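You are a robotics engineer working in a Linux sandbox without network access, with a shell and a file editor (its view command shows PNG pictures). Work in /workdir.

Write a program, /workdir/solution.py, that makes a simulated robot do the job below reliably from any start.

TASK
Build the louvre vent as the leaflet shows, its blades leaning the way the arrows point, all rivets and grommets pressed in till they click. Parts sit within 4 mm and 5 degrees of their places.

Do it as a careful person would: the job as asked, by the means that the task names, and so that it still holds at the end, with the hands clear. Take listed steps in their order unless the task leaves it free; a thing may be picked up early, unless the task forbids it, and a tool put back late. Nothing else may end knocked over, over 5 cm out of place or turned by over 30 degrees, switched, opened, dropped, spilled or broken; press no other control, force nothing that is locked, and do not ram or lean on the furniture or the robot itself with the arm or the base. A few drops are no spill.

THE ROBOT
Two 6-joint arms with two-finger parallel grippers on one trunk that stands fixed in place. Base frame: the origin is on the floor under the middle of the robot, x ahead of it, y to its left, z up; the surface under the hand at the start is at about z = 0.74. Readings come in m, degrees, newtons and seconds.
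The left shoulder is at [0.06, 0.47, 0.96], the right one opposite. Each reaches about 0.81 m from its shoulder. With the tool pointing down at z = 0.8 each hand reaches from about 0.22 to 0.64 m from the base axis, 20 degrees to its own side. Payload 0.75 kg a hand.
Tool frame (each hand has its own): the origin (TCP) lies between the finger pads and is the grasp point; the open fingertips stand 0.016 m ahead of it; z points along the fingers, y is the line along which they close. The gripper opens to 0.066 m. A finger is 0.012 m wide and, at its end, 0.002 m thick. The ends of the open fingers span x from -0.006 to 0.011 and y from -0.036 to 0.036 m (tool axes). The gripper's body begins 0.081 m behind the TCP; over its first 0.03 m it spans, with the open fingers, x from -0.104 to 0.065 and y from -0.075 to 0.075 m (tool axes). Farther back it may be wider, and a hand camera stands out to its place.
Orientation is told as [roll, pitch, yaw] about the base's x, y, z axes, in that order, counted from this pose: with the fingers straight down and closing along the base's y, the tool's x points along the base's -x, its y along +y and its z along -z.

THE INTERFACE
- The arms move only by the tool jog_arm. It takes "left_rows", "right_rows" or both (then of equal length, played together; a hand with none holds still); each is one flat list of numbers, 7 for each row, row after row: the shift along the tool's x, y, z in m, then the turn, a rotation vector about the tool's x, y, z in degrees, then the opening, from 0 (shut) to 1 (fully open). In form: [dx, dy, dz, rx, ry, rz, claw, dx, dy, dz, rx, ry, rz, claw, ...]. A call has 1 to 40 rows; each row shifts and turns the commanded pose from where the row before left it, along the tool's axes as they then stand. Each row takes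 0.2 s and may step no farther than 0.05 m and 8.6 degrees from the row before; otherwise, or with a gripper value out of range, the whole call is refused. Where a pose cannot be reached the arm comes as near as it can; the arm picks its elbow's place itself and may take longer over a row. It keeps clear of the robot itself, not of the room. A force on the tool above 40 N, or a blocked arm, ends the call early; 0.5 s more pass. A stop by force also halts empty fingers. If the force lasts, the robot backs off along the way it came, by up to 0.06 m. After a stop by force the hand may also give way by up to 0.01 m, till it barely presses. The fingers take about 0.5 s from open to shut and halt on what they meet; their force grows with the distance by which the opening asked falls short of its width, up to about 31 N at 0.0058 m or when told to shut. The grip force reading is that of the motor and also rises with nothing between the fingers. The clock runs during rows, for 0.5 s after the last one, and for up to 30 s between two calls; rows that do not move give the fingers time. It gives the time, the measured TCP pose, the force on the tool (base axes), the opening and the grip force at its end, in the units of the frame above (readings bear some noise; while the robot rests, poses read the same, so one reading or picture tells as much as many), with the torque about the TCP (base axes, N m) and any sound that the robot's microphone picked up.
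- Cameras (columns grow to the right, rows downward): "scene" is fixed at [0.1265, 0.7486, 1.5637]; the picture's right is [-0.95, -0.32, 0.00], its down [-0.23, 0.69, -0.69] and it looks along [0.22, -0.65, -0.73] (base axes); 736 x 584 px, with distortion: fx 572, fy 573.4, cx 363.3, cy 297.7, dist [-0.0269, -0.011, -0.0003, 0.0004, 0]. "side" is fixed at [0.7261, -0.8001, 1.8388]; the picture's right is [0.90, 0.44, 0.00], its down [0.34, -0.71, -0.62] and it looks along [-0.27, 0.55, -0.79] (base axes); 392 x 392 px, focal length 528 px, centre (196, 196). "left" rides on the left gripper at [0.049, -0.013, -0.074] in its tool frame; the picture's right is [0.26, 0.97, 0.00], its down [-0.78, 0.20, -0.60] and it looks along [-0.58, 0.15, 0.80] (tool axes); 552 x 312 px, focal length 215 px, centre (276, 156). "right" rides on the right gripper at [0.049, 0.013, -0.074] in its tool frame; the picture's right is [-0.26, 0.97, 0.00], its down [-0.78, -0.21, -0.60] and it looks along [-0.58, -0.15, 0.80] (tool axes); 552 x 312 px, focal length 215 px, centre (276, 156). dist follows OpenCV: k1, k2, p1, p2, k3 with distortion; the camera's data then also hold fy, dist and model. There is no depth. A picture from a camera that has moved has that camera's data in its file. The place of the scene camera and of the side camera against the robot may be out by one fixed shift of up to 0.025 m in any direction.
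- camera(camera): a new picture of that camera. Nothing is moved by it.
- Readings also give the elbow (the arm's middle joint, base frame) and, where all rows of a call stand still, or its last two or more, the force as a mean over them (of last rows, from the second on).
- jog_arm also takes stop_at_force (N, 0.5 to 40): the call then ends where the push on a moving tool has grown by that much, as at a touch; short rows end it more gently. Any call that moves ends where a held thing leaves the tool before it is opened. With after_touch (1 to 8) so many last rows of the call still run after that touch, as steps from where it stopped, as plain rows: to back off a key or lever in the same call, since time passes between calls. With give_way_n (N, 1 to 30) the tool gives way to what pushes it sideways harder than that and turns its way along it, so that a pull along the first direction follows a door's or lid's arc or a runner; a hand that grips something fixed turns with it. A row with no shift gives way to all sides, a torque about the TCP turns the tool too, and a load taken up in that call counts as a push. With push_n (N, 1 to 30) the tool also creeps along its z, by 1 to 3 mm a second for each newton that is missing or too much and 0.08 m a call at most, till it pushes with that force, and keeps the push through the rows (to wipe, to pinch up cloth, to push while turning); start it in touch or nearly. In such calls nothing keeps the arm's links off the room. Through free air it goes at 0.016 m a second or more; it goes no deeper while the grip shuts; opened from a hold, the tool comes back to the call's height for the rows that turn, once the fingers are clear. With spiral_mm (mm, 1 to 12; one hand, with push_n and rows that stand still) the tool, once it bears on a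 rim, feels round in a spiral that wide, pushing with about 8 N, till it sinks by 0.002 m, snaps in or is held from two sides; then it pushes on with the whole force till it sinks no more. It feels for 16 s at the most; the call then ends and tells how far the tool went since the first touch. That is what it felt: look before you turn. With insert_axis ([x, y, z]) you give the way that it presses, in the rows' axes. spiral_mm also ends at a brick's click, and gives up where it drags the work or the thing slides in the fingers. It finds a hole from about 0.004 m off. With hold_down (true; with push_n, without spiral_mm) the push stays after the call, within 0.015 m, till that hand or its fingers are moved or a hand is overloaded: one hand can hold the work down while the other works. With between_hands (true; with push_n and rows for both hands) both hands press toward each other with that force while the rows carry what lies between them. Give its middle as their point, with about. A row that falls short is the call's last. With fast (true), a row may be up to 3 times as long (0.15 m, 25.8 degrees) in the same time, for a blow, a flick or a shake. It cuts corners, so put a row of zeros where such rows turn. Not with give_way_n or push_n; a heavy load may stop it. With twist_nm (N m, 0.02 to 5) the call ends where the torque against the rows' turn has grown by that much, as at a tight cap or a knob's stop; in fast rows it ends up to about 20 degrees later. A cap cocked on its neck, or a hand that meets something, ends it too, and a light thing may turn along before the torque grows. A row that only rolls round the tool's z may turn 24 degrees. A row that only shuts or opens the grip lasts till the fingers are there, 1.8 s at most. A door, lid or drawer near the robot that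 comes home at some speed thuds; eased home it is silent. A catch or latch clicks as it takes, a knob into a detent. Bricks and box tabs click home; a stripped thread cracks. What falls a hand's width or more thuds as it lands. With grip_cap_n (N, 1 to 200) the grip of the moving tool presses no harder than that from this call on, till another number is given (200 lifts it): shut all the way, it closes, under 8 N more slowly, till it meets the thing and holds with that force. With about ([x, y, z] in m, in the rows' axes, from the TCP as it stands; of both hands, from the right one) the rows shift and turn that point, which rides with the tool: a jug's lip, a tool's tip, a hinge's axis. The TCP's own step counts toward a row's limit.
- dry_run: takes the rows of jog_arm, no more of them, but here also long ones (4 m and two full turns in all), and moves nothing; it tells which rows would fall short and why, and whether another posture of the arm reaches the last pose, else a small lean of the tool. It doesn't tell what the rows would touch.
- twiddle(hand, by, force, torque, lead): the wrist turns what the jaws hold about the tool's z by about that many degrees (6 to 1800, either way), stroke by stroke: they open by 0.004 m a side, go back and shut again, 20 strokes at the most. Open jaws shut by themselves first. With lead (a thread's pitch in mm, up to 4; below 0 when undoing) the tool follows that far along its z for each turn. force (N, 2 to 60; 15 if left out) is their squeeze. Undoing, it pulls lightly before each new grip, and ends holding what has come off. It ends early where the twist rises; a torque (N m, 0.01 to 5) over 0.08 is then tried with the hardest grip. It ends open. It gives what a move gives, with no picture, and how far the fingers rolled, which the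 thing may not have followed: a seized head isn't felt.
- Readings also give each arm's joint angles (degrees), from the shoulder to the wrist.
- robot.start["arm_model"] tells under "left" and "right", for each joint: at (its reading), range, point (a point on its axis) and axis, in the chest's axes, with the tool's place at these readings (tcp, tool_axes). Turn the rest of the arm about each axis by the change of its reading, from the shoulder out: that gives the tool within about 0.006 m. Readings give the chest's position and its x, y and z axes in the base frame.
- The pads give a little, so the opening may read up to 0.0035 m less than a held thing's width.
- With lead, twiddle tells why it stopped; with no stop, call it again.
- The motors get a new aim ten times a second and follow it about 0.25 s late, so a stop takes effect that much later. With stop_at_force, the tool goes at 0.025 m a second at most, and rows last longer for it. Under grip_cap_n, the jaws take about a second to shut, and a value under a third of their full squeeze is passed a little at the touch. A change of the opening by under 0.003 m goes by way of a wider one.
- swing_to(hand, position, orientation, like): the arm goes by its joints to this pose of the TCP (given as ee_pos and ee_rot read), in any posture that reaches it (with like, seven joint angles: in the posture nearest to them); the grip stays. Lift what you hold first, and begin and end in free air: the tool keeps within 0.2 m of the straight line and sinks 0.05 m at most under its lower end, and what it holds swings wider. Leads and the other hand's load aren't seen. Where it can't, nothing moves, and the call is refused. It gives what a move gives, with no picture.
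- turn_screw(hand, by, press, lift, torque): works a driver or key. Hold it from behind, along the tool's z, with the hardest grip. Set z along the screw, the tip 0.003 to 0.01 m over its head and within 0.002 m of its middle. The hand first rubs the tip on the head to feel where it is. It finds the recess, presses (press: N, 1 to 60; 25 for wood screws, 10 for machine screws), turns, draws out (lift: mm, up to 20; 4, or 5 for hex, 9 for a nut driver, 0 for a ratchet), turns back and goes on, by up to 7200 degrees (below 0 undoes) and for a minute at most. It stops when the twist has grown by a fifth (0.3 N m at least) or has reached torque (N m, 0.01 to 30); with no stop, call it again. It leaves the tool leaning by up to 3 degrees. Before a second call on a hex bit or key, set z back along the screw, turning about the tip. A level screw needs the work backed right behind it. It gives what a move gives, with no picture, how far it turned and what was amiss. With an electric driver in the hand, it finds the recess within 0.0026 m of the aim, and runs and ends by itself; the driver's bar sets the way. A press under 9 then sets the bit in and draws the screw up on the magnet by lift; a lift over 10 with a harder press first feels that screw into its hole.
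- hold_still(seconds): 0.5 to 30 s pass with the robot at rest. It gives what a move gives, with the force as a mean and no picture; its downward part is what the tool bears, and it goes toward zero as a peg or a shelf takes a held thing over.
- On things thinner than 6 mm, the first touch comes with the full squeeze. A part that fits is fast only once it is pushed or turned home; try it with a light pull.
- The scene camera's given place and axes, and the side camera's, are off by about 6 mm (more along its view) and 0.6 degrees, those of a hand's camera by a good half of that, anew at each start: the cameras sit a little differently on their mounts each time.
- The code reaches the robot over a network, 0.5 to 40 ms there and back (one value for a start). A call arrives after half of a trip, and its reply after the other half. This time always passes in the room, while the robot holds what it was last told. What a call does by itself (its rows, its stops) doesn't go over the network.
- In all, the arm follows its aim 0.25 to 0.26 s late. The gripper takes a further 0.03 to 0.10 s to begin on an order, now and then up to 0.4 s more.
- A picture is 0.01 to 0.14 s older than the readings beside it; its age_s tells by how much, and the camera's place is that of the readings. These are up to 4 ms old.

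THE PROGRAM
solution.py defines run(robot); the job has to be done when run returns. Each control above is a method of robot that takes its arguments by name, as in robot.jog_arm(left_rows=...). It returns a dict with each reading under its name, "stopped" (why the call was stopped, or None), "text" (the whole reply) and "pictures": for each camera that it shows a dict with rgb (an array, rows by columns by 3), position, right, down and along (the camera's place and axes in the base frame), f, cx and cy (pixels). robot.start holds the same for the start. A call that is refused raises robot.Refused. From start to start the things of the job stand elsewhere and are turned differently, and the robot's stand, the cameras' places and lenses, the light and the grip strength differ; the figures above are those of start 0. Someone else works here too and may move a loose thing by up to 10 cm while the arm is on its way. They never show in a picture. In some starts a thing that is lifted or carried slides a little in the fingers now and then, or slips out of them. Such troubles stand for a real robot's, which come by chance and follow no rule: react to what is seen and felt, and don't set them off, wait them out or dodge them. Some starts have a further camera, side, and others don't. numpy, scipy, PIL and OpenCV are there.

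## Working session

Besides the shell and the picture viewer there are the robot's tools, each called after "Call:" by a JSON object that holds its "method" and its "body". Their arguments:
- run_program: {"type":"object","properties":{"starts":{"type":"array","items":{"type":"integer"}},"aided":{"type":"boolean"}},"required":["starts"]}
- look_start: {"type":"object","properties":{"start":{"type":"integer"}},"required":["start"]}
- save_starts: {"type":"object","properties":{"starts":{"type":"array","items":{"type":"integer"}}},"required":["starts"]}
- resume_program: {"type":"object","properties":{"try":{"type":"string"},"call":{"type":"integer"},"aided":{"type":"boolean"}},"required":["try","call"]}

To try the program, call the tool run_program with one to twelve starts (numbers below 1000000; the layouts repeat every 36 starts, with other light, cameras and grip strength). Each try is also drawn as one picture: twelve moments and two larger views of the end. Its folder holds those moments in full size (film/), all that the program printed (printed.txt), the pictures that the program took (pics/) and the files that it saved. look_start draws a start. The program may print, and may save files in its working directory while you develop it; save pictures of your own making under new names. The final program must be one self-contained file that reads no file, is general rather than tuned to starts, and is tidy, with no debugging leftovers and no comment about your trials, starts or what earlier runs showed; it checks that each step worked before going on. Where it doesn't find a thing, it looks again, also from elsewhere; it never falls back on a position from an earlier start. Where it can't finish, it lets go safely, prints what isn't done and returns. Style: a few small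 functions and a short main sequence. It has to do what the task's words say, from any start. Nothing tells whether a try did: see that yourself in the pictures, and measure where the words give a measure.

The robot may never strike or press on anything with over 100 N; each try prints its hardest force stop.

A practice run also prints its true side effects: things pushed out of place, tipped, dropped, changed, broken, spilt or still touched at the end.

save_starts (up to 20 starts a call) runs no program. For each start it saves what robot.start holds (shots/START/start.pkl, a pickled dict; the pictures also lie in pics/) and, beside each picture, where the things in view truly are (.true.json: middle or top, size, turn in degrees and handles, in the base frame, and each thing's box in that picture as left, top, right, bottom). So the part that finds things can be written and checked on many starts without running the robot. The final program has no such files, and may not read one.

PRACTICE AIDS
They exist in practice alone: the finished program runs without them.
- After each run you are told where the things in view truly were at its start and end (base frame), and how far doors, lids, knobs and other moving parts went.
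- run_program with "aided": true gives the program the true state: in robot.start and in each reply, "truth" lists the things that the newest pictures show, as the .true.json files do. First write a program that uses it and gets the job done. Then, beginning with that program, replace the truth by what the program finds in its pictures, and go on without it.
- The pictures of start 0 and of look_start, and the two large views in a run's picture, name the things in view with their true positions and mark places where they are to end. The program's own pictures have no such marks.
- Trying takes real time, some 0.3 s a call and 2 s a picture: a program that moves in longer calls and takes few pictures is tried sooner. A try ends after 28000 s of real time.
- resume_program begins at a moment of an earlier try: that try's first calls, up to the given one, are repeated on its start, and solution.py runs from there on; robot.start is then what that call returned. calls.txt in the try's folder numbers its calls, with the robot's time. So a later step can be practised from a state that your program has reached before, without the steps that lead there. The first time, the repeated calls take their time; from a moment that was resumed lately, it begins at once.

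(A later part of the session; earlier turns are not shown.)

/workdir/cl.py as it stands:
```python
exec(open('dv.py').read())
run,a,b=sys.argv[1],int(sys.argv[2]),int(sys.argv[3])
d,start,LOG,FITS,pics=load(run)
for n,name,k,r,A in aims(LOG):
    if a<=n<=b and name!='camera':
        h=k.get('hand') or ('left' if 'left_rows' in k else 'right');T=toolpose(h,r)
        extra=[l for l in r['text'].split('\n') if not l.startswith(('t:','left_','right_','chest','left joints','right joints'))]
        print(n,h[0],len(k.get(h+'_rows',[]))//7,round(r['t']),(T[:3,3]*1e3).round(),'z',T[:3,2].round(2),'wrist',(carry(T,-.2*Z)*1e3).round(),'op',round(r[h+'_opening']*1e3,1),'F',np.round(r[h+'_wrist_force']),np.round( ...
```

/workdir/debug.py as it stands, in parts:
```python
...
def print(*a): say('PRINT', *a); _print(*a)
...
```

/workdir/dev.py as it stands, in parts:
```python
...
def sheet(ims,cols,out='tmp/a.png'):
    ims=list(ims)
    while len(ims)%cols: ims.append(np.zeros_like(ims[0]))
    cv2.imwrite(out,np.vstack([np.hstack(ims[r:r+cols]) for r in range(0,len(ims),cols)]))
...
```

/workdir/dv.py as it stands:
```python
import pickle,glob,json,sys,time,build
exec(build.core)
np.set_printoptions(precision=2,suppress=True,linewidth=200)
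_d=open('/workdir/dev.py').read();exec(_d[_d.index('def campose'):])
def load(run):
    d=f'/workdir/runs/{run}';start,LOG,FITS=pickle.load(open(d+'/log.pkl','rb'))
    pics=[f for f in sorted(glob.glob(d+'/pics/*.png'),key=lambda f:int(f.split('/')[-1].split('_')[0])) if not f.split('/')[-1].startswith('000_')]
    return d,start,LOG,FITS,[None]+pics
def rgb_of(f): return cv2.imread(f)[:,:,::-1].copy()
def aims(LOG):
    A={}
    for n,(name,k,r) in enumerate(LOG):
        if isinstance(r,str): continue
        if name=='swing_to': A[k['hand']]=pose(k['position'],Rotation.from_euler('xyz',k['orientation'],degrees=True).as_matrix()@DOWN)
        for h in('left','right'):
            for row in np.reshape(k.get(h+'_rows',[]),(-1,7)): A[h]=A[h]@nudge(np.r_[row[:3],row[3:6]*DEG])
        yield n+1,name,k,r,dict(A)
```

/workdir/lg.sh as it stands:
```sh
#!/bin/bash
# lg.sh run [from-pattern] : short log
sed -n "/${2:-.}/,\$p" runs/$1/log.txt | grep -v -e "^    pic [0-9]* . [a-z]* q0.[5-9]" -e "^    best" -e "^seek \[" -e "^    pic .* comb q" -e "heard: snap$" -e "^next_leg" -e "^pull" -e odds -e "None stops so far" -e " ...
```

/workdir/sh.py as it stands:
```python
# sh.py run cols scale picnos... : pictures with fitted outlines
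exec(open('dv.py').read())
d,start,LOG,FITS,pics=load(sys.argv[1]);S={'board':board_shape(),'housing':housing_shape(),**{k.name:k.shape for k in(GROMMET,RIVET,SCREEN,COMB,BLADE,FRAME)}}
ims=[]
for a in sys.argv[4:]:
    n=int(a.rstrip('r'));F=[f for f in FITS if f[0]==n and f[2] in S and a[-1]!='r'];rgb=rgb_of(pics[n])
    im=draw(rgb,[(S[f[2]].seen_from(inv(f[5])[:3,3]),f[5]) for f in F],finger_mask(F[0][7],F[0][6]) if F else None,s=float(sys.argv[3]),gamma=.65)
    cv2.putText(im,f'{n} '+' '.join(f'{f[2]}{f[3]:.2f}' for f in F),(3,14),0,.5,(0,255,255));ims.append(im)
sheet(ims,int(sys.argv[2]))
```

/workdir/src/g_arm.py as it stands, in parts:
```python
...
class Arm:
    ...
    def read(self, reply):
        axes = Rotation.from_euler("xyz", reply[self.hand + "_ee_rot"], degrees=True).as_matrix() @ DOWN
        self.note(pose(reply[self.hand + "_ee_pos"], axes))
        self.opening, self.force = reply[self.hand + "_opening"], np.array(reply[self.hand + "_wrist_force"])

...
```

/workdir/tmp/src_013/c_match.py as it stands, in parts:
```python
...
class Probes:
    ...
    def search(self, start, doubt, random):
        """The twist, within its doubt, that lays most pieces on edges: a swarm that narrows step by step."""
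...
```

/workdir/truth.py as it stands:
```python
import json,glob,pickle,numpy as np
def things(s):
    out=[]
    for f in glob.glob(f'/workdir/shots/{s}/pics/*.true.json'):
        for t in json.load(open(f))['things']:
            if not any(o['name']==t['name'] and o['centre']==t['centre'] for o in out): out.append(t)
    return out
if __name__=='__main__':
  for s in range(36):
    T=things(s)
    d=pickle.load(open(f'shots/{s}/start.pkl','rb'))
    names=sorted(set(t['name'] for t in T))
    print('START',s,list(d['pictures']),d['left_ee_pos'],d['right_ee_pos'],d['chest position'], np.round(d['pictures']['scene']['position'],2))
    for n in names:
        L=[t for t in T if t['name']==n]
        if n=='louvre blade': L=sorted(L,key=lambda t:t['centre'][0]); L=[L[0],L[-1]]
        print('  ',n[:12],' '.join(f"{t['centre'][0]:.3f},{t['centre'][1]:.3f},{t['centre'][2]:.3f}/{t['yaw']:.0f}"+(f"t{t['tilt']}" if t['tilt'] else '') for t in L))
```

```bash
cd /workdir; export OMP_NUM_THREADS=1 OPENBLAS_NUM_THREADS=1; cat > t20.py <<'E'
import json,glob,numpy as np
for s in range(36):
    T={}
    for f in glob.glob(f'shots/{s}/pics/*.true.json'):
        j=json.load(open(f));j=j if isinstance(j,list) else j.get('things',j)
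        for t in j: T[t['name'],tuple(t['centre'])]=t
    sc=[t for n,t in T.items() if 'screen' in n[0]][0];o=np.array(sc['centre'][:2])-[.042,-.2855]
    def p(t): return tuple(int(v) for v in (np.array(t['centre'][:2])-o)*1e3)
    print(s,*[f"{p(t)[0]},{p(t)[1]}"+{0:'',90:'L',180:'U'}.get(t['tilt'],'?') for n,t in T.items() if 'rivet' in n[0]],end=' | ' if s%3<2 else '\n')
E
python3 t20.py; grep -n -B14 "^seek -> .call 73" runs/014_start34/log.txt | grep pic | tail -5; python3 sh.py 014_start34 2 1.6 33 34 35 36
```

```text
0 -252,276 -118,170 12,198 | 1 -48,389 -203,138 -253,177 | 2 -95,345 -92,434 -70,288
3 -226,127 -217,387 -111,287L | 4 -190,436 -128,123 -235,413 | 5 -250,373 -160,139 -237,190
6 -109,178 -238,53 -224,415 | 7 -112,316 -235,310 -204,412 | 8 -185,403 -127,442 -121,380
9 -199,443 -254,437 -220,113 | 10 -248,51 122,193 -242,164 | 11 -111,245L -107,413 -188,453L
12 -187,389 -186,121 -239,288 | 13 -26,210 -81,162 -170,463L | 14 -250,312 -143,444 -19,187
15 -161,144 -99,427 -199,146 | 16 -208,154 -78,410 -127,130 | 17 -99,411 -155,395 -249,239
18 -121,381 -242,123 -171,396 | 19 -214,121 35,208 72,214 | 20 -242,418 -243,300 -6,159
21 -255,350 -120,345 -75,406 | 22 -232,386 -59,146 49,176 | 23 -187,117 -114,435 -220,405
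24 -65,415 -178,389 -243,159 | 25 -85,226 -256,325 -172,447 | 26 -165,496L -250,64 -128,436U
27 -234,409 -178,389 -248,177 | 28 -214,115 85,165 -76,163 | 29 -243,226 -242,286 -126,142
30 -211,445L -161,132 -251,350 | 31 -212,449 -204,113 -240,334 | 32 55,163 -120,440 -41,406
33 -217,436 -187,145 -156,392 | 34 -222,472L -107,434 -205,133 | 35 -243,133 -146,428 -251,5
70-    best pic 30 q0.51 (array([ 689.5, -136.5,  747.2]), array([-0.5, -0.8, -0. ]), 59)
71-    best pic 30 q0.50 (array([ 685.5, -144.6,  747.2]), array([ 0.3,  0.9, -0. ]), -106)
72-    best pic 30 q0.52 (array([ 679.2, -143.9,  751.8]), array([-0., -0.,  1.]), 0)
73-    best pic 30 q0.56 (array([ 683.6, -143.2,  747.3]), array([ 0.8,  0.6, -0. ]), -142)
74-    pic 30 r rivet q0.56 [-0.1 -0.2  0.2  2.8 -0.  -0. ]
```

```bash
cd /workdir; export OMP_NUM_THREADS=1 OPENBLAS_NUM_THREADS=1; python3 sh.py 014_start34 2 1.5 29 30; python3 -c "
import cv2,numpy as np
a=cv2.imread('tmp/a.png');b=cv2.imread('shots/34/pics/000_scene.png');b=cv2.resize(b[100:420,60:600],None,fx=2.2,fy=2.2,interpolation=cv2.INTER_CUBIC)
b=cv2.copyMakeBorder(b,0,0,0,a.shape[1]-b.shape[1],0);cv2.imwrite('tmp/a.png',np.vstack([a,b]))"
```

```text
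(no output)
```

View /workdir/tmp/a.png

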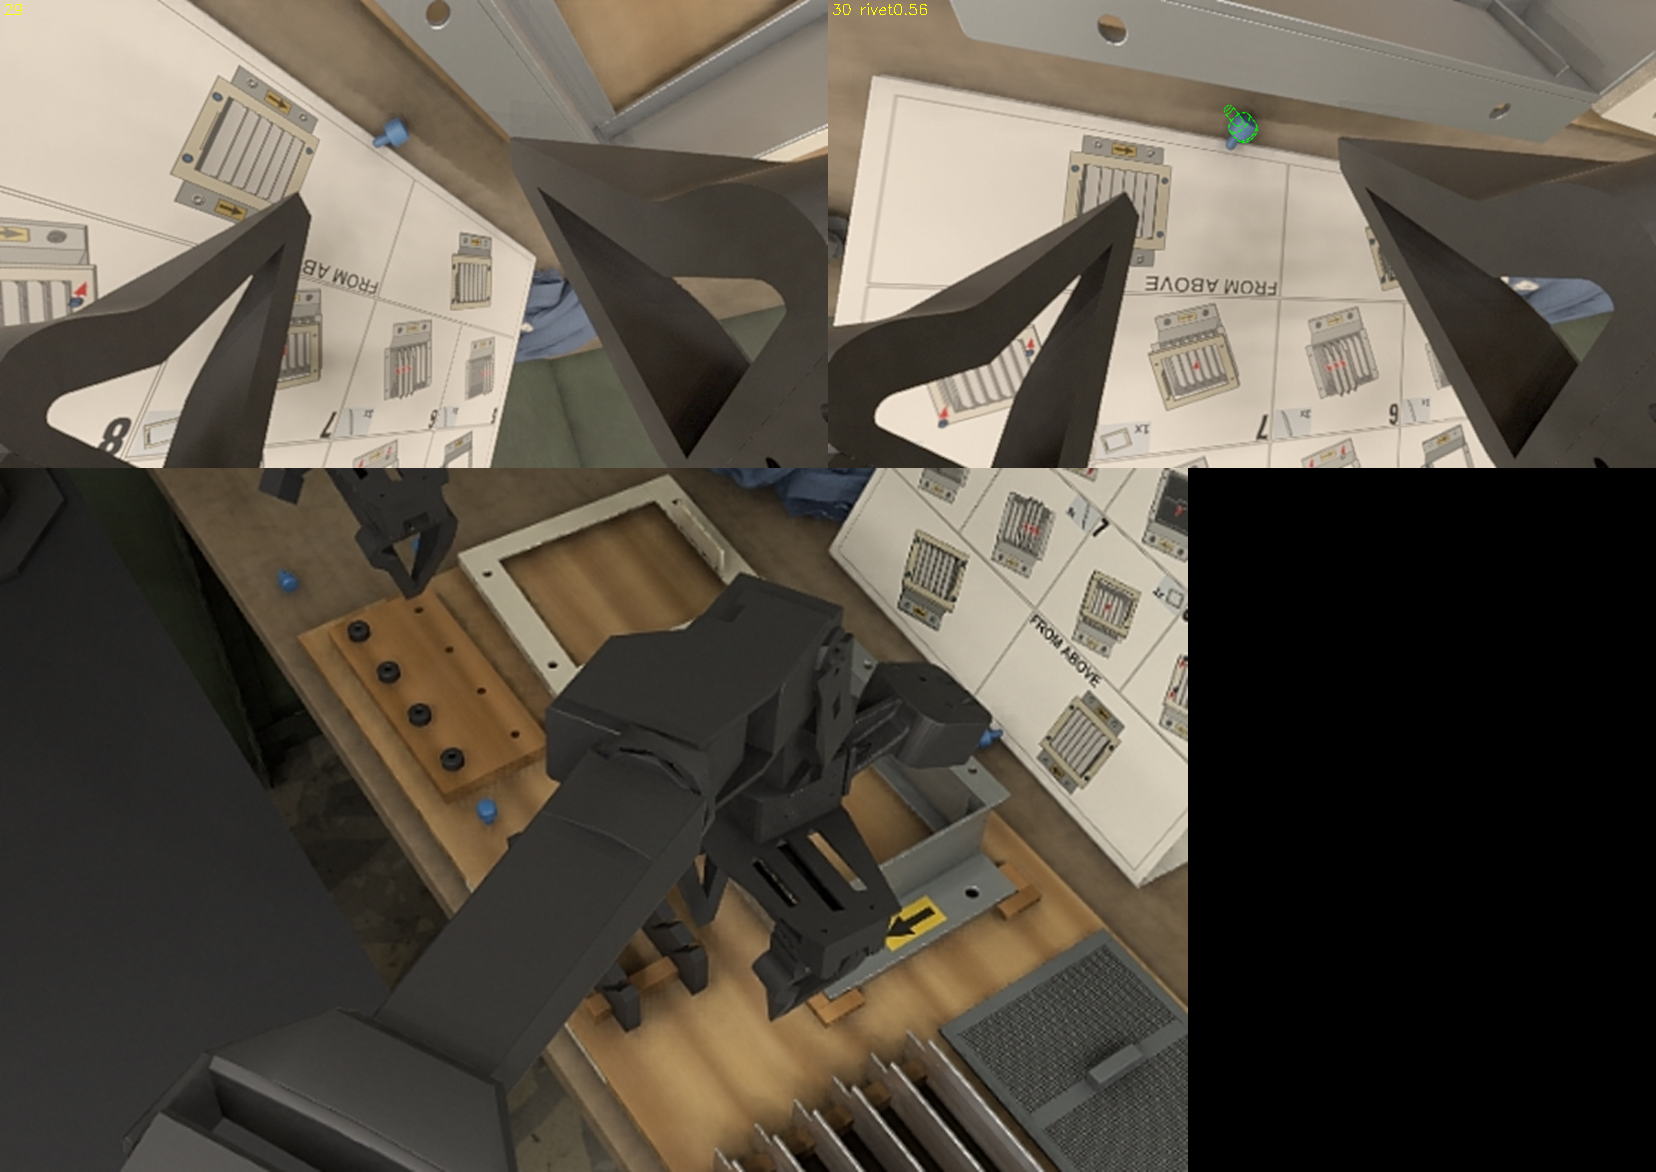

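```bash
cd /workdir; export OMP_NUM_THREADS=1 OPENBLAS_NUM_THREADS=1; cat > t20.py <<'E'
import re,glob,numpy as np,collections
np.set_printoptions(precision=2,suppress=True,linewidth=200)
R=collections.defaultdict(list);second=collections.Counter()
for d in glob.glob('runs/014_*'):
    kind=None;prev=None;n=0
    for l in open(d+'/log.txt'):
        v=lambda:np.array([float(x) for x in re.search(r'\[([-0-9. ]+)\]',l[l.index(']')+1:] if 'call' in l else l).group(1).split()])
        if l.startswith('next_move') and 'NO PLAN' not in l: kind,hand=re.search(r'\] (\w+) (\w+)',l).groups()
        if l.startswith('put_back'): kind='back'
        if l.startswith('  lined'):
            w=float(l.split()[-1])*np.pi/180;a=np.array([float(x) for x in re.search(r'aside \[(.*?)\]',l).group(1).split()]);n=0;prev=None
            e=v();e[:2]-=a
            rot=lambda e:[e[0]*np.cos(w)+e[1]*np.sin(w),-e[0]*np.sin(w)+e[1]*np.cos(w),e[2]]
            if not a.any(): R[kind,0].append(rot(e))
        if l.startswith('  at '):
            s,lag=int(l.split()[1]),float(l.split()[3])
            if s!=prev:
                n+=1
                if not a.any() and lag<2.8: R[kind,n].append(rot(v()))
            else: second[kind,n,lag<2.8]+=1
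            prev=s
for k in sorted(R):
    if k[0]!='back': x=np.array(R[k]);print(k,len(x),'radial,tang,z',x.mean(0),x.std(0),'2nd ok/not',second[k[0],k[1],True],second[k[0],k[1],False])
E
python3 t20.py
```

```text
('blade', 0) 55 radial,tang,z [0.03 0.13 0.01] [0.41 0.48 0.62] 2nd ok/not 0 0
('blade', 1) 53 radial,tang,z [ 0.54 -0.14  0.72] [0.64 0.64 0.83] 2nd ok/not 6 5
('blade', 2) 50 radial,tang,z [0.73 0.13 0.7 ] [0.96 0.68 0.94] 2nd ok/not 2 12
('blade', 3) 49 radial,tang,z [0.81 0.13 0.66] [0.92 0.67 0.78] 2nd ok/not 6 4
('blade', 4) 48 radial,tang,z [0.81 0.18 0.74] [0.85 0.73 0.86] 2nd ok/not 4 4
('comb', 0) 20 radial,tang,z [-0.08 -0.04 -0.32] [0.54 0.34 0.65] 2nd ok/not 0 0
('comb', 1) 20 radial,tang,z [ 0.07 -0.04 -0.88] [1.02 0.55 1.79] 2nd ok/not 0 0
('comb', 2) 19 radial,tang,z [ 0.46 -0.34 -0.59] [0.6  0.62 1.42] 2nd ok/not 1 0
('comb', 3) 20 radial,tang,z [ 0.38 -0.22 -0.42] [0.82 0.63 1.05] 2nd ok/not 0 0
('comb', 4) 19 radial,tang,z [ 0.09 -0.11 -1.04] [0.8  0.44 1.8 ] 2nd ok/not 1 0
('comb', 5) 20 radial,tang,z [ 0.1  -0.04 -0.27] [0.67 0.44 1.09] 2nd ok/not 0 0
('frame', 0) 12 radial,tang,z [ 0.04  0.01 -0.09] [0.46 0.52 0.73] 2nd ok/not 0 0
('frame', 1) 1 radial,tang,z [ 1.13 -0.16 -0.3 ] [0. 0. 0.] 2nd ok/not 6 92
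('frame', 2) 2 radial,tang,z [-0.18 -0.23  0.2 ] [0.32 0.25 0.3 ] 2nd ok/not 2 1
('frame', 3) 2 radial,tang,z [ 0.1  -0.29  1.25] [0.4  0.28 0.25] 2nd ok/not 0 4
('grommet', 0) 51 radial,tang,z [-0.09 -0.02 -0.07] [0.43 0.46 0.62] 2nd ok/not 0 0
('grommet', 1) 39 radial,tang,z [0.67 0.04 1.27] [0.57 0.34 1.15] 2nd ok/not 7 9
('rivet', 0) 68 radial,tang,z [-0.    0.02 -0.03] [0.48 0.44 0.63] 2nd ok/not 0 0
('rivet', 1) 64 radial,tang,z [-0.   -0.14  0.2 ] [0.66 0.42 1.  ] 2nd ok/not 2 15
('rivet', 2) 60 radial,tang,z [-0.04 -0.13 -0.  ] [0.66 0.49 0.78] 2nd ok/not 2 0
('rivet', 3) 61 radial,tang,z [ 0.07 -0.07  0.37] [0.58 0.46 0.72] 2nd ok/not 1 0
('screen', 0) 13 radial,tang,z [ 0.03 -0.08 -0.05] [0.36 0.5  0.82] 2nd ok/not 0 0
('screen', 1) 12 radial,tang,z [0.51 0.03 0.2 ] [1.05 0.49 0.94] 2nd ok/not 1 1
('screen', 2) 7 radial,tang,z [-0.1  -0.07 -0.89] [1.26 0.38 1.11] 2nd ok/not 0 4
('screen', 3) 6 radial,tang,z [-1.06  0.06 -1.87] [1.33 0.89 1.02] 2nd ok/not 2 1
('screen', 4) 7 radial,tang,z [-1.64 -0.15 -1.24] [0.5  1.12 1.5 ] 2nd ok/not 0 0
('screen', 5) 7 radial,tang,z [-0.02  0.14  1.16] [1.12 0.78 0.56] 2nd ok/not 0 0
```

```bash
cd /workdir; export OMP_NUM_THREADS=1 OPENBLAS_NUM_THREADS=1; for s in 8 26; do grep -A22 "left the tool" runs/013_start$s/log.txt | cut -c1-130 | grep -v "pic.* all " | head -12; done; cat > t20.py <<'E'
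exec(open('dv.py').read())
ims=[]
for run,a in(('013_start8',119),('013_start26',125)):
    d,start,LOG,FITS,pics=load(run);p=0;k0=0
    for n,(nm,k,r) in enumerate(LOG,1):
        if nm=='camera':
            p+=1
            if n>a and k0<2:
                k0+=1;ims.append(cv2.resize(cv2.imread(pics[p]),None,fx=1.5,fy=1.5));print(run,n,p,[(t['centre'],t['yaw'],t['tilt']) for t in r.get('truth',[]) if 'comb' in t['name']])
sheet(ims,2)
E
python3 t20.py
```

```text
  ! call 119 t192.9 stopped in row 6 (right hand): the held thing left the tool; the commanded pose is now the measured one stoppe
TROUBLE [call 119 t193] pick the right arm was stopped
PRINT the right arm was stopped
recover [call 119 t193] 
    pic 41 r housing q0.73 [ 0.  0. -0. -0.  0. -0.]
seek [call 125 t206] comb
    best pic 42 q0.70 (array([ 306.8, -134.3,  752.7]), array([-0., -0.,  1.]), 0)
    pic 42 r comb q0.70 [ 0.   0.2  0.2  0.2 -0.1  0. ]
seek -> [call 127 t211] [[-154.0, -1.0, 0.0, 1.0, 0]]
next_move -> [call 127 t211] comb right cost 1.0 lean 11>10 from [-154.4   -1.5    0.5] to [  0. -86.  13.] final True
    pic 43 r comb q0.71 [-0.4 -0.5  0.3 -0.5  0.6  0.1]
    pic 44 r comb q0.73 [-0.2 -0.4  0.7 -0.3 -0.1  0. ]
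  ! call 125 t225.3 stopped in row 10 (right hand): the held thing left the tool; the commanded pose is now the measured one stopp
TROUBLE [call 125 t225] put the right arm was stopped
PRINT the right arm was stopped
recover [call 125 t225] 
    pic 36 l housing q0.74 [-0.1  0.   0.   0.1  0.  -0. ]
seek [call 132 t244] comb
    best pic 37 q0.63 (array([218.4, -32.3, 753.3]), array([0.1, 0. , 1. ]), 0)
    pic 37 r comb q0.63 [-0.3  3.5  0.   0.   0.4 -0. ]
seek -> [call 135 t258] [[-251.0, -6.0, 1.0, 1.0, 0]]
next_move -> [call 135 t258] comb right cost 3.1 lean 5>0 from [-250.5   -6.5    0.8] to [  0. -86.  13.] final True
    pic 38 r comb WIDE q0.31/0.60 [  8.5 -12.6  14.8  -6.5  -7.2  -0.9]
    pic 39 r comb q0.60/0.58 [-1.1 -0.2 -0.5 -0.1 -1.4 -0.2]
013_start8 125 41 []
013_start8 127 42 []
013_start26 132 36 []
013_start26 135 37 []
```

View /workdir/tmp/a.png

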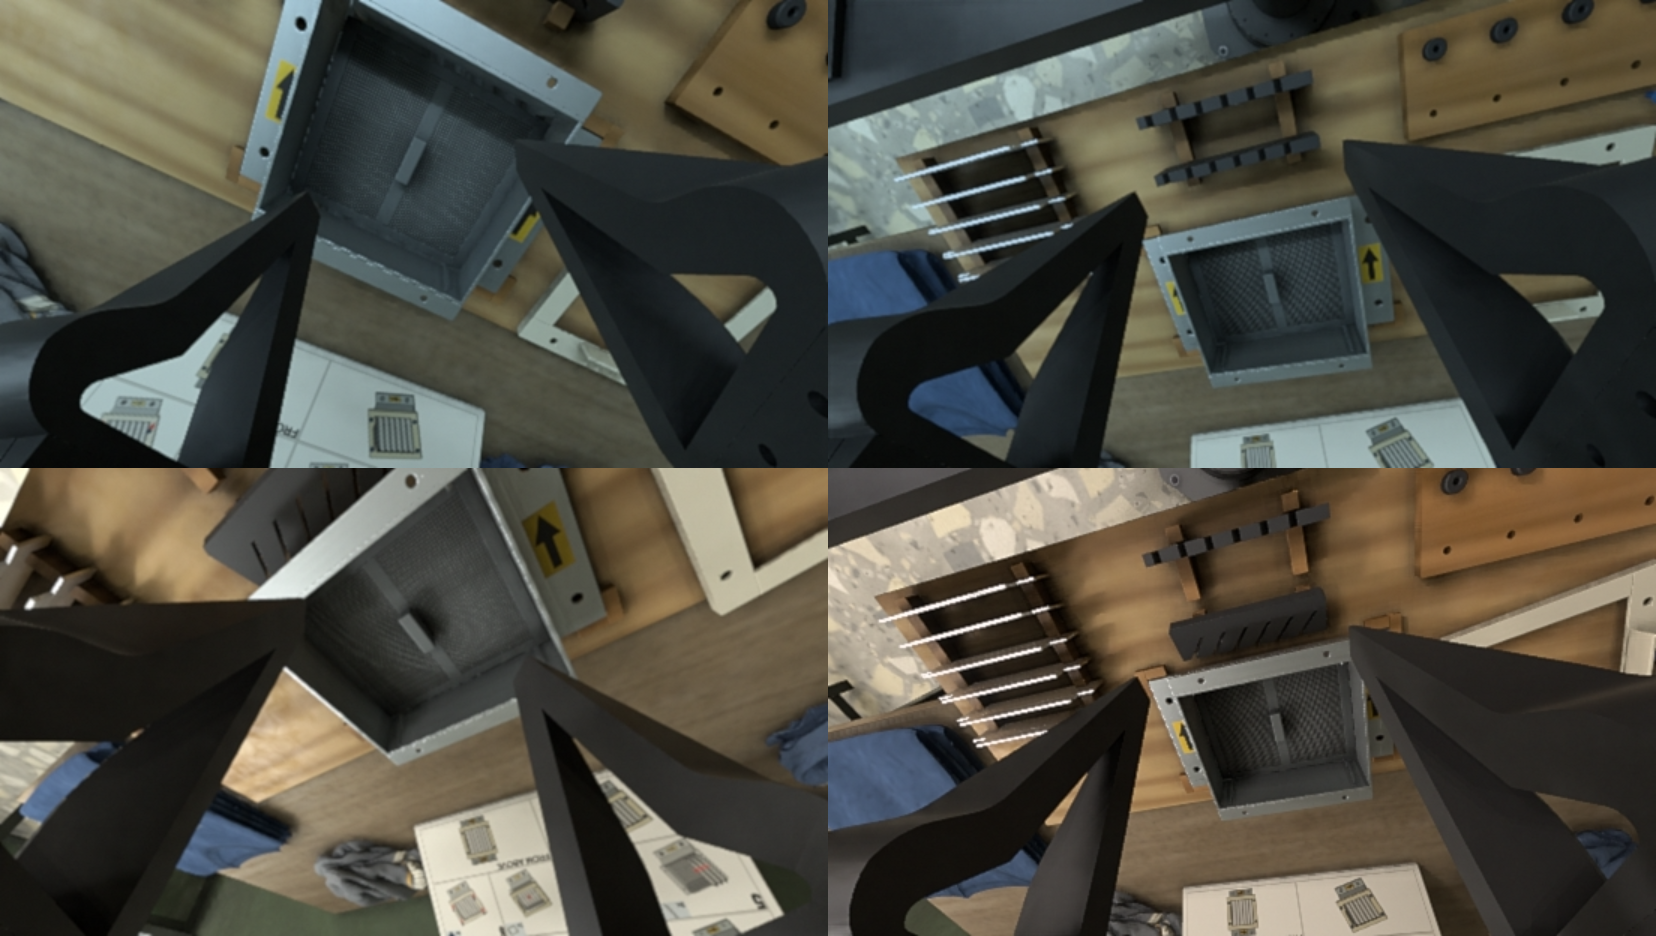

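```bash
cd /workdir; export OMP_NUM_THREADS=1 OPENBLAS_NUM_THREADS=1; cat > t20.py <<'E'
import pickle,glob,numpy as np,collections
for d in sorted(glob.glob('runs/014_*'))[:12:2]:
    start,LOG,F=pickle.load(open(d+'/log.pkl','rb'));C=collections.defaultdict(list)
    for nm,k,r in LOG:
        if nm=='jog_arm' and not isinstance(r,str):
            for h in('left','right'):
                if h+'_rows' in k and k[h+'_rows'][-1]==0:
                    o=r[h+'_opening']*1e3
                    if o<12: C[round(o*2)/2 if o<4 else 10].append(r[h+'_finger_force'])
    print(d[-7:],*[f'{o}:{np.min(f):.0f}-{np.max(f):.0f}({len(f)})' for o,f in sorted(C.items())])
E
python3 t20.py; ./lg.sh 014_start3 | grep -v -e "^ at" -e "^ lined" -e "^ pic" | cut -c1-200 | sed -n '1,24p'; ./lg.sh 014_start47 | grep -v -e "^ at" -e "^ lined" -e "^ pic" | cut -c1-200 | sed -n '3,22p'
```

```text
_start0 1.0:30-32(91) 1.5:30-32(108) 10:30-32(40)
_start2 0.0:22-26(14) 1.0:32-33(13) 1.5:33-33(16) 10:32-34(38)
start26 0.0:23-26(14) 1.0:33-34(22) 1.5:32-34(41) 10:32-34(42)
start34 0.0:16-17(9) 1.0:21-22(18) 1.5:20-22(40) 10:20-22(32)
_start6 0.0:17-19(8) 1.5:23-25(54) 2.0:24-24(1) 2.5:23-25(35) 10:24-25(38)
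start66 1.0:32-34(40) 1.5:32-34(22) 10:32-34(29)
orient [9 t19] housing 1
seek [17 t50] [[10.0, 284.0, 1.0, 1.0, 1]]
orient [19 t61] frame 1
seek [37 t122] [[-219.0, 387.0, 13.0, 1.0, 0], [-38.0, 408.0, 1.0, 1.0, 0], [-227.0, 128.0, 12.0, 1.0, 0], [-112.0, 288.0, 8.0, -0.0, -160]]
next_move [37 t122] rivet left cost 1.2 lean 10>10 from [-218.9 387.2 12.8] to [-150 189.9 14] final True
next_move [37 t122] rivet left cost 1.2 lean 10>10 from [-218.9 387.2 12.8] to [-150 189.9 14] final True
take_hold [44 t138] True rivet opening 13.4 err [0.2 0 1.1 -0.1 -0.2 -0.2]
sits [57 t156] True rivet [0.8 0.2 0.3 0.2 0 0]
next_move [57 t156] rivet left cost 0.6 lean 10>10 from [-37.8 407.9 0.8] to [-150 244.9 14] final True
next_move [57 t156] rivet left cost 0.6 lean 10>10 from [-37.8 407.9 0.8] to [-150 244.9 14] final True
take_hold [64 t168] True rivet opening 13.6 err [0.7 0.5 1.2 -0.2 0.1 -0.2]
sits [78 t187] True rivet [0.4 -0.1 0.4 0 -0.1 0]
next_move [78 t187] rivet left cost 1.0 lean 10>10 from [-227.4 127.8 12] to [-150 299.9 14] final True
next_move [78 t187] rivet left cost 1.0 lean 10>10 from [-227.4 127.8 12] to [-150 299.9 14] final True
take_hold [87 t201] True rivet opening 13.6 err [-0.2 0.3 -0.5 -0.1 0 0]
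sits [100 t219] True rivet [-0.1 -0.4 0.3 -0.1 -0.1 0]
next_move [100 t219] rivet left cost 28.2 lean 33>30 from [-111.8 288 7.8] to [-180 125 7.3] final False
next_move [100 t219] rivet left cost 28.2 lean 33>30 from [-111.8 288 7.8] to [-180 125 7.3] final False
take_hold [107 t262] True rivet opening 13.2 err [-0.3 0.2 -0.9 -0.2 0 0]
sits [119 t284] True rivet [1 -1.3 -0.7 -0.1 0.1 0]
next_move [119 t284] rivet left cost 2.9 lean 70>20 from [-179.3 126.5 6.6] to [-150 354.9 14] final True
 !120 t291.9 None left hand out of reach, approached as far as the arm can: row 30 (row 30: the arm would meet the robot's body; short by 0.011 m and 1.0 degrees)
TROUBLE [120 t292] take_hold the left arm was stopped
PRINT the left arm was stopped; that was attempt 1
orient [19 t64] frame -0
seek [37 t122] [[-189.0, 453.0, -4.0, 0.0, -119], [-108.0, 413.0, 0.0, 1.0, 0], [-111.0, 246.0, 8.0, 0.0, -17], [-164.0, 445.0, 0.0, 1.0, 0]]
next_move [37 t122] rivet left cost 14.5 lean 25>70 from [-189.1 452.6 -4.1] to [-150 354.9 14] final True
next_move [37 t122] rivet left cost 14.5 lean 25>70 from [-189.1 452.6 -4.1] to [-150 354.9 14] final True
take_hold [43 t161] True rivet opening 13.5 err [-0.1 0.2 -0.2 0.2 0.1 0.3]
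sits [59 t186] True rivet [0 0.1 -0.9 0 0.2 0]
next_move [59 t186] rivet left cost 0.3 lean 10>10 from [-108.3 412.8 0.3] to [-150 299.9 14] final True
next_move [59 t186] rivet left cost 0.3 lean 10>10 from [-108.3 412.8 0.3] to [-150 299.9 14] final True
take_hold [66 t200] True rivet opening 13.3 err [-0.3 0.6 -0.8 -0.1 0.1 0]
sits [80 t219] True rivet [0.2 0.4 0.3 -0.1 -0.1 0]
next_move [80 t219] rivet left cost 22.4 lean 30>30 from [-111.2 245.9 8] to [-180 125 7.3] final False
next_move [80 t219] rivet left cost 22.4 lean 30>30 from [-111.2 245.9 8] to [-180 125 7.3] final False
take_hold [89 t263] True rivet opening 13.7 err [-0.7 0.2 0.1 -0.1 -0.3 0.4]
sits [103 t287] True rivet [0 0.5 -0.8 0 0 0]
next_move [103 t287] rivet left cost 1.5 lean 70>20 from [-179.2 124.5 7.3] to [-150 189.9 14] final True
 !105 t298.6 None the left wrist leant on something, up to 9 N
 !107 t299.8 None left hand out of reach, approached as far as the arm can: row 1 (row 1: the arm would meet the robot's body; short by 0.006 m and 0.0 degrees) | the lef
TROUBLE [107 t300] take_hold the left arm was stopped
PRINT the left arm was stopped; that was attempt 1
recover [107 t300] 
```

```bash
cd /workdir; export OMP_NUM_THREADS=1 OPENBLAS_NUM_THREADS=1; sed -i "s/np.round(r\[h+'_joint angles'\]),' '.join(extra)\[-75:\]/np.round(r[h+'_joint angles']).astype(int),'el',np.round(np.array(r[h+'_elbow'])*1e3).astype(int),' '.join(extra)[-60:]/" cl.py; python3 cl.py 014_start3 120 135 | sed 's/  */ /g' | head -5; python3 cl.py 014_start47 104 107| sed 's/  */ /g'; grep -H -e "short by" -e "leant" -e "touch" runs/01[2-4]*/log.txt | sed 's/runs\///; s/log.txt//; s/out of reach, approached as far as the arm can//' | cut -c1-150 | awk -F/ '!s[$1]++'; python3 -c "
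import cv2,numpy as np
a=cv2.imread('start0/pics/000_side.png');b=cv2.imread('shots/3/pics/000_scene.png');cv2.imwrite('tmp/a.png',np.hstack([cv2.resize(a,(700,700)),cv2.resize(b,(882,700))]))"
```

```text
120 l 37 292 [318. 191. 903.] z [ 0.93 -0. -0.36] wrist [131. 192. 975.] op 24.3 F [ 0. -0. 2.] [ 76 15 0 134 -92 64 -27] el [ 94 339 1236] uld meet the robot's body; short by 0.011 m and 1.0 degrees)
121 l 8 295 [318. 191. 954.] z [ 0.93 -0.02 -0.35] wrist [ 131. 194. 1025.] op 65.7 F [-1. 1. -1.] [ 76 6 0 134 -87 64 -38] el [ 81 384 1252] 
122 l 0 296 [318. 191. 954.] z [ 0.93 -0.02 -0.36] wrist [ 131. 194. 1025.] op 65.7 F [-0. 2. 0.] [ 75 6 0 134 -87 64 -38] el [ 81 384 1252] 
123 l 32 303 [464. 91. 961.] z [ 0.01 -0.02 -1. ] wrist [ 461. 95. 1161.] op 65.7 F [-6. 6. -2.] [43 44 0 41 0 94 6] el [ 242 297 1135] 
125 l 38 310 [317. 191. 901.] z [ 0.93 -0.01 -0.37] wrist [131. 193. 975.] op 25.0 F [ 0. -1. 2.] [ 76 15 0 135 -91 64 -28] el [ 97 338 1234] uld meet the robot's body; short by 0.017 m and 0.0 degrees)
104 l 40 297 [337. 114. 876.] z [ 0.93 0.09 -0.36] wrist [152. 96. 948.] op 24.5 F [-1. 1. 1.] [ 76 31 0 112 -83 68 -40] el [ 110 268 1186] 
105 l 6 299 [338. 116. 820.] z [ 0.93 0.09 -0.35] wrist [151. 98. 890.] op 24.5 F [-2. 4. 2.] [ 76 40 0 111 -87 68 -31] el [ 116 237 1148] the left wrist leant on something, up to 9 N
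107 l 7 300 [338. 115. 820.] z [ 0.93 0.09 -0.35] wrist [151. 97. 889.] op 24.5 F [-1. 4. 5.] [ 76 40 0 111 -87 68 -30] el [ 116 237 1148] nd 0.0 degrees) the left wrist leant on something, up to 9 N
012_start0/:  ! call 76 t198.7 None the left tool went since the first touch: [-0.0019, 0.0037, -0.0042]
012_start26/:  ! call 64 t143.8 stopped in row 1 (left hand): it sank and bears again, or is held from two sides; the commanded pose is now the measur
012_start6/:  ! call 196 t388.5 None the right tool went since the first touch: [-0.0011, -0.002, -0.0021]
012_start8/:  ! call 52 t153.2 stopped in row 1 (left hand): it sank and bears again, or is held from two sides; the commanded pose is now the measure
014_start26/:  ! call 602 t1052.6 None left hand : row 4 (row 4: the arm is stretched; short by 0.011 m and 0.0 degrees)
014_start3/:  ! call 120 t291.9 None left hand : row 30 (row 30: the arm would meet the robot's body; short by 0.011 m and 1.0 degrees)
014_start47/:  ! call 105 t298.6 None the left wrist leant on something, up to 9 N
```

View /workdir/tmp/a.png

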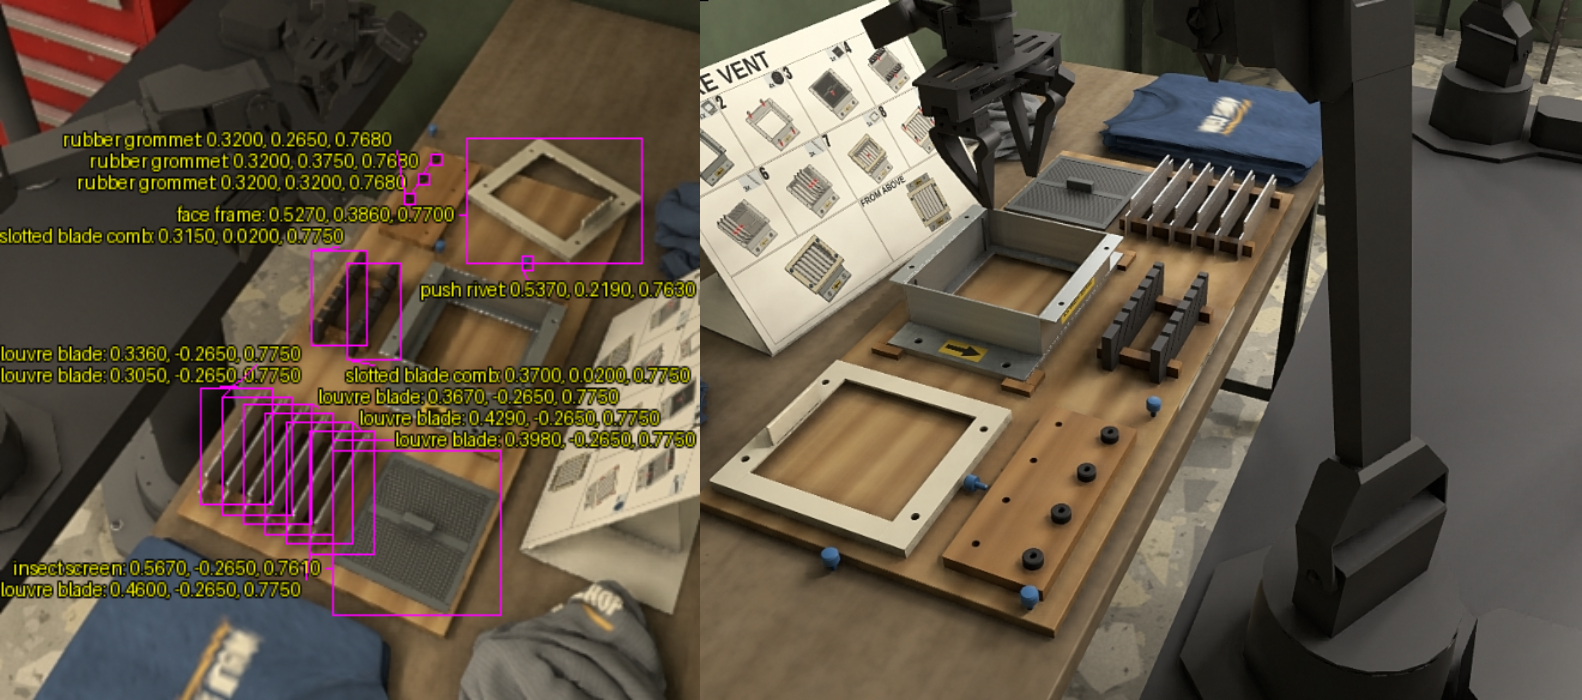

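```bash
cd /workdir; cat fake.py ed.py body.py; cp -r src tmp/src_014; ./lg.sh 014_start6 | grep -v -e "^ at" -e "^ lined" -e "^ pic" | cut -c1-200 | grep -i -e "rivet" -e "^seek" | head -12
```

```text
# offline stand-in: ideal arms, perfect sight. Checks code paths, clearances, reach and time.
src=open('offl.py').read();exec(src[:src.index('OUT=[]')])
class Fake:
    Refused=RuntimeError
    def __init__(s,start):
        s.start=start;s.t=0;s.n=0;s.cmd={};s.open={'left':.066,'right':.066};s.low=[];s.cell=None
        s.T={h:pose(start[h+'_ee_pos'],Rotation.from_euler('xyz',start[h+'_ee_rot'],degrees=True).as_matrix()@DOWN) for h in s.open}
    def reply(s,text=''):
        r={'stopped':None,'text':text}
        for h,T in s.T.items(): r.update({h+'_ee_pos':T[:3,3],h+'_ee_rot':Rotation.from_matrix(T[:3,:3]@DOWN).as_euler('xyz',degrees=True),h+'_opening':s.open[h],h+'_wrist_force':[0,0,0]})
        return r
    def go(s,h):
        q=joints_for(h,s.cmd[h]);q=q+sag(h,q+sag(h,q));p=joints_for(h,s.T[h]);s.T[h]=chain(h,np.clip(p,q-FRICTION,q+FRICTION))[0]
    def swing_to(s,hand,position,orientation,like):
        s.cmd[hand]=pose(position,Rotation.from_euler('xyz',orientation,degrees=True).as_matrix()@DOWN);s.go(hand);s.t+=1.5;return s.reply()
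    def jog_arm(s,**k):
        h='left' if 'left_rows' in k else 'right';s.n+=1;s.t+=.5;o='left' if h=='right' else 'right'
        for row in np.reshape(k[h+'_rows'],(-1,7)):
            s.cmd[h]=s.cmd[h]@nudge(np.r_[row[:3],row[3:6]*DEG]);s.go(h);s.open[h]=row[6]*FULL_OPENING;s.t+=.2
            s.low.append((HAND_SHAPE.distance(carry(inv(s.T[o])@s.T[h],hand_points(.06))),s.n))
        return s.reply()
class View:
    def __init__(s,arm): s.arm=arm;s.cell=arm.cell;PIC[0]+=1
    def locate(s): return True
    def sees(s,t,*a): return True
    def best_of(s,*a): return 0,None
    def odds(s,t,T): return 10*T[0,0]
PIC=[0]
def calibrate(arm): arm.swing(joints_for(arm.hand, hand_pose((0.36, arm.side * 0.17, 1.04), 0, 15)))
def find_housing(cell,a): pass
def seek(cell,*parts):
    for p in parts:
        if p.lost(): p.place.value=free(cell,p,holes(cell))[0].place
def grips(arm,g): return True
def slide_board(cell,goal,w): cell.board.place.value=inv(cell.table.pose())@goal()
def lag(*a): return 0
_press=press
def press(move,T,forces,snaps): _press(move,T,forces[:1],snaps);move.arm.cell.snaps+=1
_watch=watch
def watch(arm,point):
    _watch(arm,point);e=arm.eye();d=point-e[:3,3];W.append(f'{arm.hand[0]}{np.linalg.norm(d)*100:.0f}/{np.arccos(-unit(d)[2])/DEG:.0f}/{heading(d):.0f}')
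if __name__=='__main__':
  for s in map(int,sys.argv[1:]):
    cell=setup(s);f=Fake(cell.robot.start);cell.robot=f;Cell_=Cell;Cell=lambda r:cell;W=[];PIC[0]=0;t0=time.time()
    try: run(f)
    except Trouble as e: print('TROUBLE',e)
    Cell=Cell_;print(s,f'sim {f.t:.0f} calls {f.n} pics {PIC[0]} nearest hands {min(f.low)[0]*1e3:.0f}@{min(f.low)[1]} cpu {time.time()-t0:.0f}',' '.join(W),flush=True)
import re
class F:
    def __init__(s,n): import glob; s.p=glob.glob(f'/workdir/src/{n}_*.py')[0] if len(n)==1 else n; s.s=open(s.p).read()
    def __enter__(s): return s
    def __exit__(s,t,*a):
        if t is None: open(s.p,'w').write(s.s)
    def rep(s,a,b):
        assert s.s.count(a)==1,(s.s.count(a),a); s.s=s.s.replace(a,b)
    def span(s,name,indent=''):
        m=re.search(r'^%s(def|class) %s\b.*?(?=\n\n%s|\n?\Z)'%(indent,name,r'\n' if not indent else r'(?:\n|    def )'),s.s,re.S|re.M); assert m,name; return m.span()
    def fn(s,name,new,indent=''):
        a,b=s.span(name,indent)
        if not new: s.s=s.s[:a].rstrip('\n')+s.s[b:]
        else: s.s=s.s[:a]+new.strip('\n')+s.s[b:]
    def me(s,name,new): s.fn(name,new,'    ')
STEPS[:] = [survey, draw_board_near, fit_screen, fit_combs, fit_blades, fit_frame, fit_rivets]
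FAILS = [0]
def insist(cell, step, *arguments):
    for attempt in range(2):
        try:
            if attempt: recover(cell)
            return step(cell, *arguments)
        except Trouble as trouble:
            say('PRINT', trouble); last = trouble
    FAILS[0] += 1
    if FAILS[0] > 1 or step is not bring or arguments[0].name in ('screen', 'comb'): raise last
    clear_hands(cell)
def clear_away(cell): clear_hands(cell); [a.park() for a in cell.arms]
TRIES = 5
seek [17 t54] [[13.0, 359.0, 1.0, 1.0, 98]]
seek [41 t137] [[-111.0, 179.0, 12.0, 1.0, 0], [-239.0, 255.0, 12.0, 1.0, 0], [-238.0, 54.0, 12.0, 1.0, 0], [-164.0, 424.0, -1.0, -1.0, 0]]
next_move [41 t137] rivet left cost 0.3 lean 10>10 from [-110.5 179.1 12.3] to [-150 244.9 14] final True
next_move [41 t137] rivet left cost 0.3 lean 10>10 from [-110.5 179.1 12.3] to [-150 244.9 14] final True
take_hold [48 t150] True rivet opening 13.9 err [-0.5 -0.1 -0.1 0.1 0 -0.2]
sits [61 t167] True rivet [0 0 0.2 -0.1 -0.1 0]
next_move [61 t167] rivet left cost 0.3 lean 10>10 from [-239.3 254.7 12.4] to [-150 354.9 14] final True
next_move [61 t167] rivet left cost 0.3 lean 10>10 from [-239.3 254.7 12.4] to [-150 354.9 14] final True
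take_hold [69 t180] True rivet opening 13.7 err [-1.1 0.2 -0.8 0 -0.2 0.1]
sits [84 t199] True rivet [-0.3 0.2 0 -0.1 -0.1 0]
next_move [84 t199] rivet left cost 0.7 lean 10>10 from [-238 53.6 11.9] to [-150 299.9 14] final True
next_move [84 t199] rivet left cost 0.7 lean 10>10 from [-238 53.6 11.9] to [-150 299.9 14] final True
```

```bash
cd /workdir; export OMP_NUM_THREADS=1 OPENBLAS_NUM_THREADS=1; grep -B24 "^seek -> .call 41" runs/014_start6/log.txt | grep -e best -e rivet | cut -c1-130 | tail -12; ./lg.sh 014_start6 | grep "next_move.*rivet" | tail -3; ./lg.sh 014_start26 | grep -v -e "^ at" -e "^ lined" -e "^ pic" | cut -c1-200 | grep -i -e "next_move.*rivet" -e "^seek" -e TROUB | uniq | head -14; python3 - <<'E'
import pickle
s,L,F=pickle.load(open('runs/014_start6/log.pkl','rb'));last=None;p=0
for n,(nm,k,r) in enumerate(L[:45],1):
    if nm=='camera':
        p+=1;x=[(t['centre'],t['tilt']) for t in r['truth'] if 'rivet' in t['name'] and t['centre'][1]>.35]
        if x and x!=last: print(n,p,x);last=x
E
sed -n 1,30p offl.py
```

```text
    best pic 13 q0.64 (array([387.9, 229.9, 764.7]), array([-0.,  0.,  1.]), 0)
    best pic 14 q0.68 (array([387.9, 229.5, 764.8]), array([-0.,  0.,  1.]), 0)
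    pic 14 l rivet q0.68 [-0.   0.   0.1 -0.  -0.  -0. ]
    best pic 15 q0.66 (array([389.4,  28. , 764.5]), array([-0.,  0.,  1.]), 0)
    best pic 16 q0.68 (array([389.8,  28.5, 764.3]), array([-0.,  0.,  1.]), 0)
    pic 16 l rivet q0.68 [ 0.1 -0.2 -0.1 -0.  -0.   0. ]
    best pic 18 q0.64 (array([458.8, 395.8, 752.3]), array([-0., -0.,  1.]), 0)
    best pic 18 q0.65 (array([463.3, 398.8, 750.4]), array([ 0.,  0., -1.]), 0)
    best pic 18 q0.51 (array([466.4, 401.1, 747.6]), array([-0.8, -0.6,  0. ]), -140)
    best pic 19 q0.66 (array([462.9, 398.7, 750.4]), array([ 0., -0., -1.]), 0)
    best pic 19 q0.52 (array([466.2, 396.6, 747.7]), array([-0.8,  0.5,  0. ]), 146)
    pic 19 l rivet q0.66 [-0.1 -0.1 -0.2 -0.   0.  -0. ]
next_move [84 t199] rivet left cost 0.7 lean 10>10 from [-238 53.6 11.9] to [-150 299.9 14] final True
next_move [106 t233] rivet left cost 120.1 lean 45>45 from [-163.5 424.4 -1.3] to [-180 125 7.3] final False
next_move [190 t383] rivet left cost 125.3 lean 50>40 from [-1.7 423.2 -1.2] to [-180 125 7.3] final False
seek [17 t55] [[14.0, 302.0, 1.0, 1.0, 101]]
seek [45 t149] [[-243.0, 216.0, 12.0, 1.0, 0], [-250.0, 64.0, -0.0, 1.0, 0], [-127.0, 437.0, -2.0, -1.0, 0], [-154.0, 575.0, -5.0, -0.0, 36]]
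next_move [45 t149] rivet left cost 0.2 lean 10>10 from [-243.2 215.5 11.9] to [-150 299.9 14] final True
next_move [66 t183] rivet left cost 0.6 lean 10>10 from [-249.5 63.9 -0.2] to [-150 189.9 14] final True
next_move [88 t216] rivet left cost 33.3 lean 40>50 from [-127.1 436.9 -1.5] to [-180 125 7.3] final False
next_move [109 t263] rivet left cost 12.4 lean 25>70 from [-179.3 125.1 7.8] to [-150 354.9 14] final True
TROUBLE [211 t400] put the rivet does not go in
next_move [229 t432] rivet left cost 13.3 lean 25>70 from [-178.7 125.1 7.5] to [-150 354.9 14] final True
next_move [252 t478] rivet left cost 5.2 lean 40>50 from [-154.8 575.4 -4.6] to [-150 244.9 14] final True
seek [341 t634] [[-150.0, 299.0, 14.0, 1.0, 15], [-151.0, 189.0, 14.0, 1.0, -15], [-150.0, 355.0, 13.0, 1.0, 15], [-149.0, 245.0, 14.0, 1.0, -105]]
TROUBLE [602 t1053] take_hold the left arm was stopped
TROUBLE [841 t1435] put the left arm was stopped
seek [849 t1455] [[21.0, 304.0, 1.0, 1.0, 100]]
next_move [927 t1559] rivet right cost 4.6 lean 40>40 from [-150.8 189.2 14.2] to [94 -62 12] final True
2 1 [([0.4, 0.386, 0.751], 0)]
23 10 [([0.461, 0.395, 0.751], 180)]
# offline planner check with true places
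exec(open('dv.py').read())
from truth import things
class R: pass
def setup(s):
    r=R();r.start=pickle.load(open(f'shots/{s}/start.pkl','rb'));cell=Cell(r);T=things(s)
    cb=sorted([t for t in T if 'comb' in t['name']],key=lambda t:-t['centre'][0])[0]
    B=pose([*cb["centre"][:2],.752],turn(Z*cb["yaw"]*DEG))@at(155,0,0);cell.table.place.value=B
    f=[t for t in T if 'frame' in t['name']][0];cell.frame.place.value=inv(B)@pose([*f['centre'][:2],.752])@spin(Z,f['yaw']+90)
    for rv,t in zip(cell.rivets,[t for t in T if 'rivet' in t['name']]):
        P=pose(t['centre'])@spin(Z,t['yaw'])@(spin(Y,90) if 60<t['tilt']<120 else spin(X,180) if t['tilt']>120 else np.eye(4))@at(0,0,1)
        rv.place.value=inv(B)@P
    return cell
OUT=[]
def pick(arm,part,grasp): arm.held_=part;arm.g=grasp.pose
def put(move):
    arm,seat,turn=move.arm,move.seat,move.turn
    part=arm.held_;T0=part.pose()@arm.g;part.carrier=seat.carrier;part.place.value=seat.place@turn;T1=seat.pose(seat.early)@turn@arm.g
    ln=lambda T:np.arccos(-T[2,2])/DEG
    OUT.append(f'{part.name[0]}{arm.hand[0].upper()}{ln(T0):.0f}>{ln(T1):.0f}m{min(arm.margin(T0),arm.margin(T1)):.0f}')
for s in map(int,sys.argv[1:]):
    cell=setup(s);OUT.clear();t0=time.time()
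    def stow(cell):
        for rv in cell.rivets:
            if rv.place.value[2,3]<-.1: rv.place.value=free(cell,rv,holes(cell))[0].place;continue
            bring(cell,rv,free(cell,rv,holes(cell)))
        cell.board.place.value=shift(WORKING_DISTANCE-cell.board.pose()[0,3])
    for step in (stow,fit_grommets, fit_screen, fit_combs, fit_blades, fit_frame, fit_rivets):
        try: step(cell)
        except Trouble as e: OUT.append(f'!!{e}!!')
```

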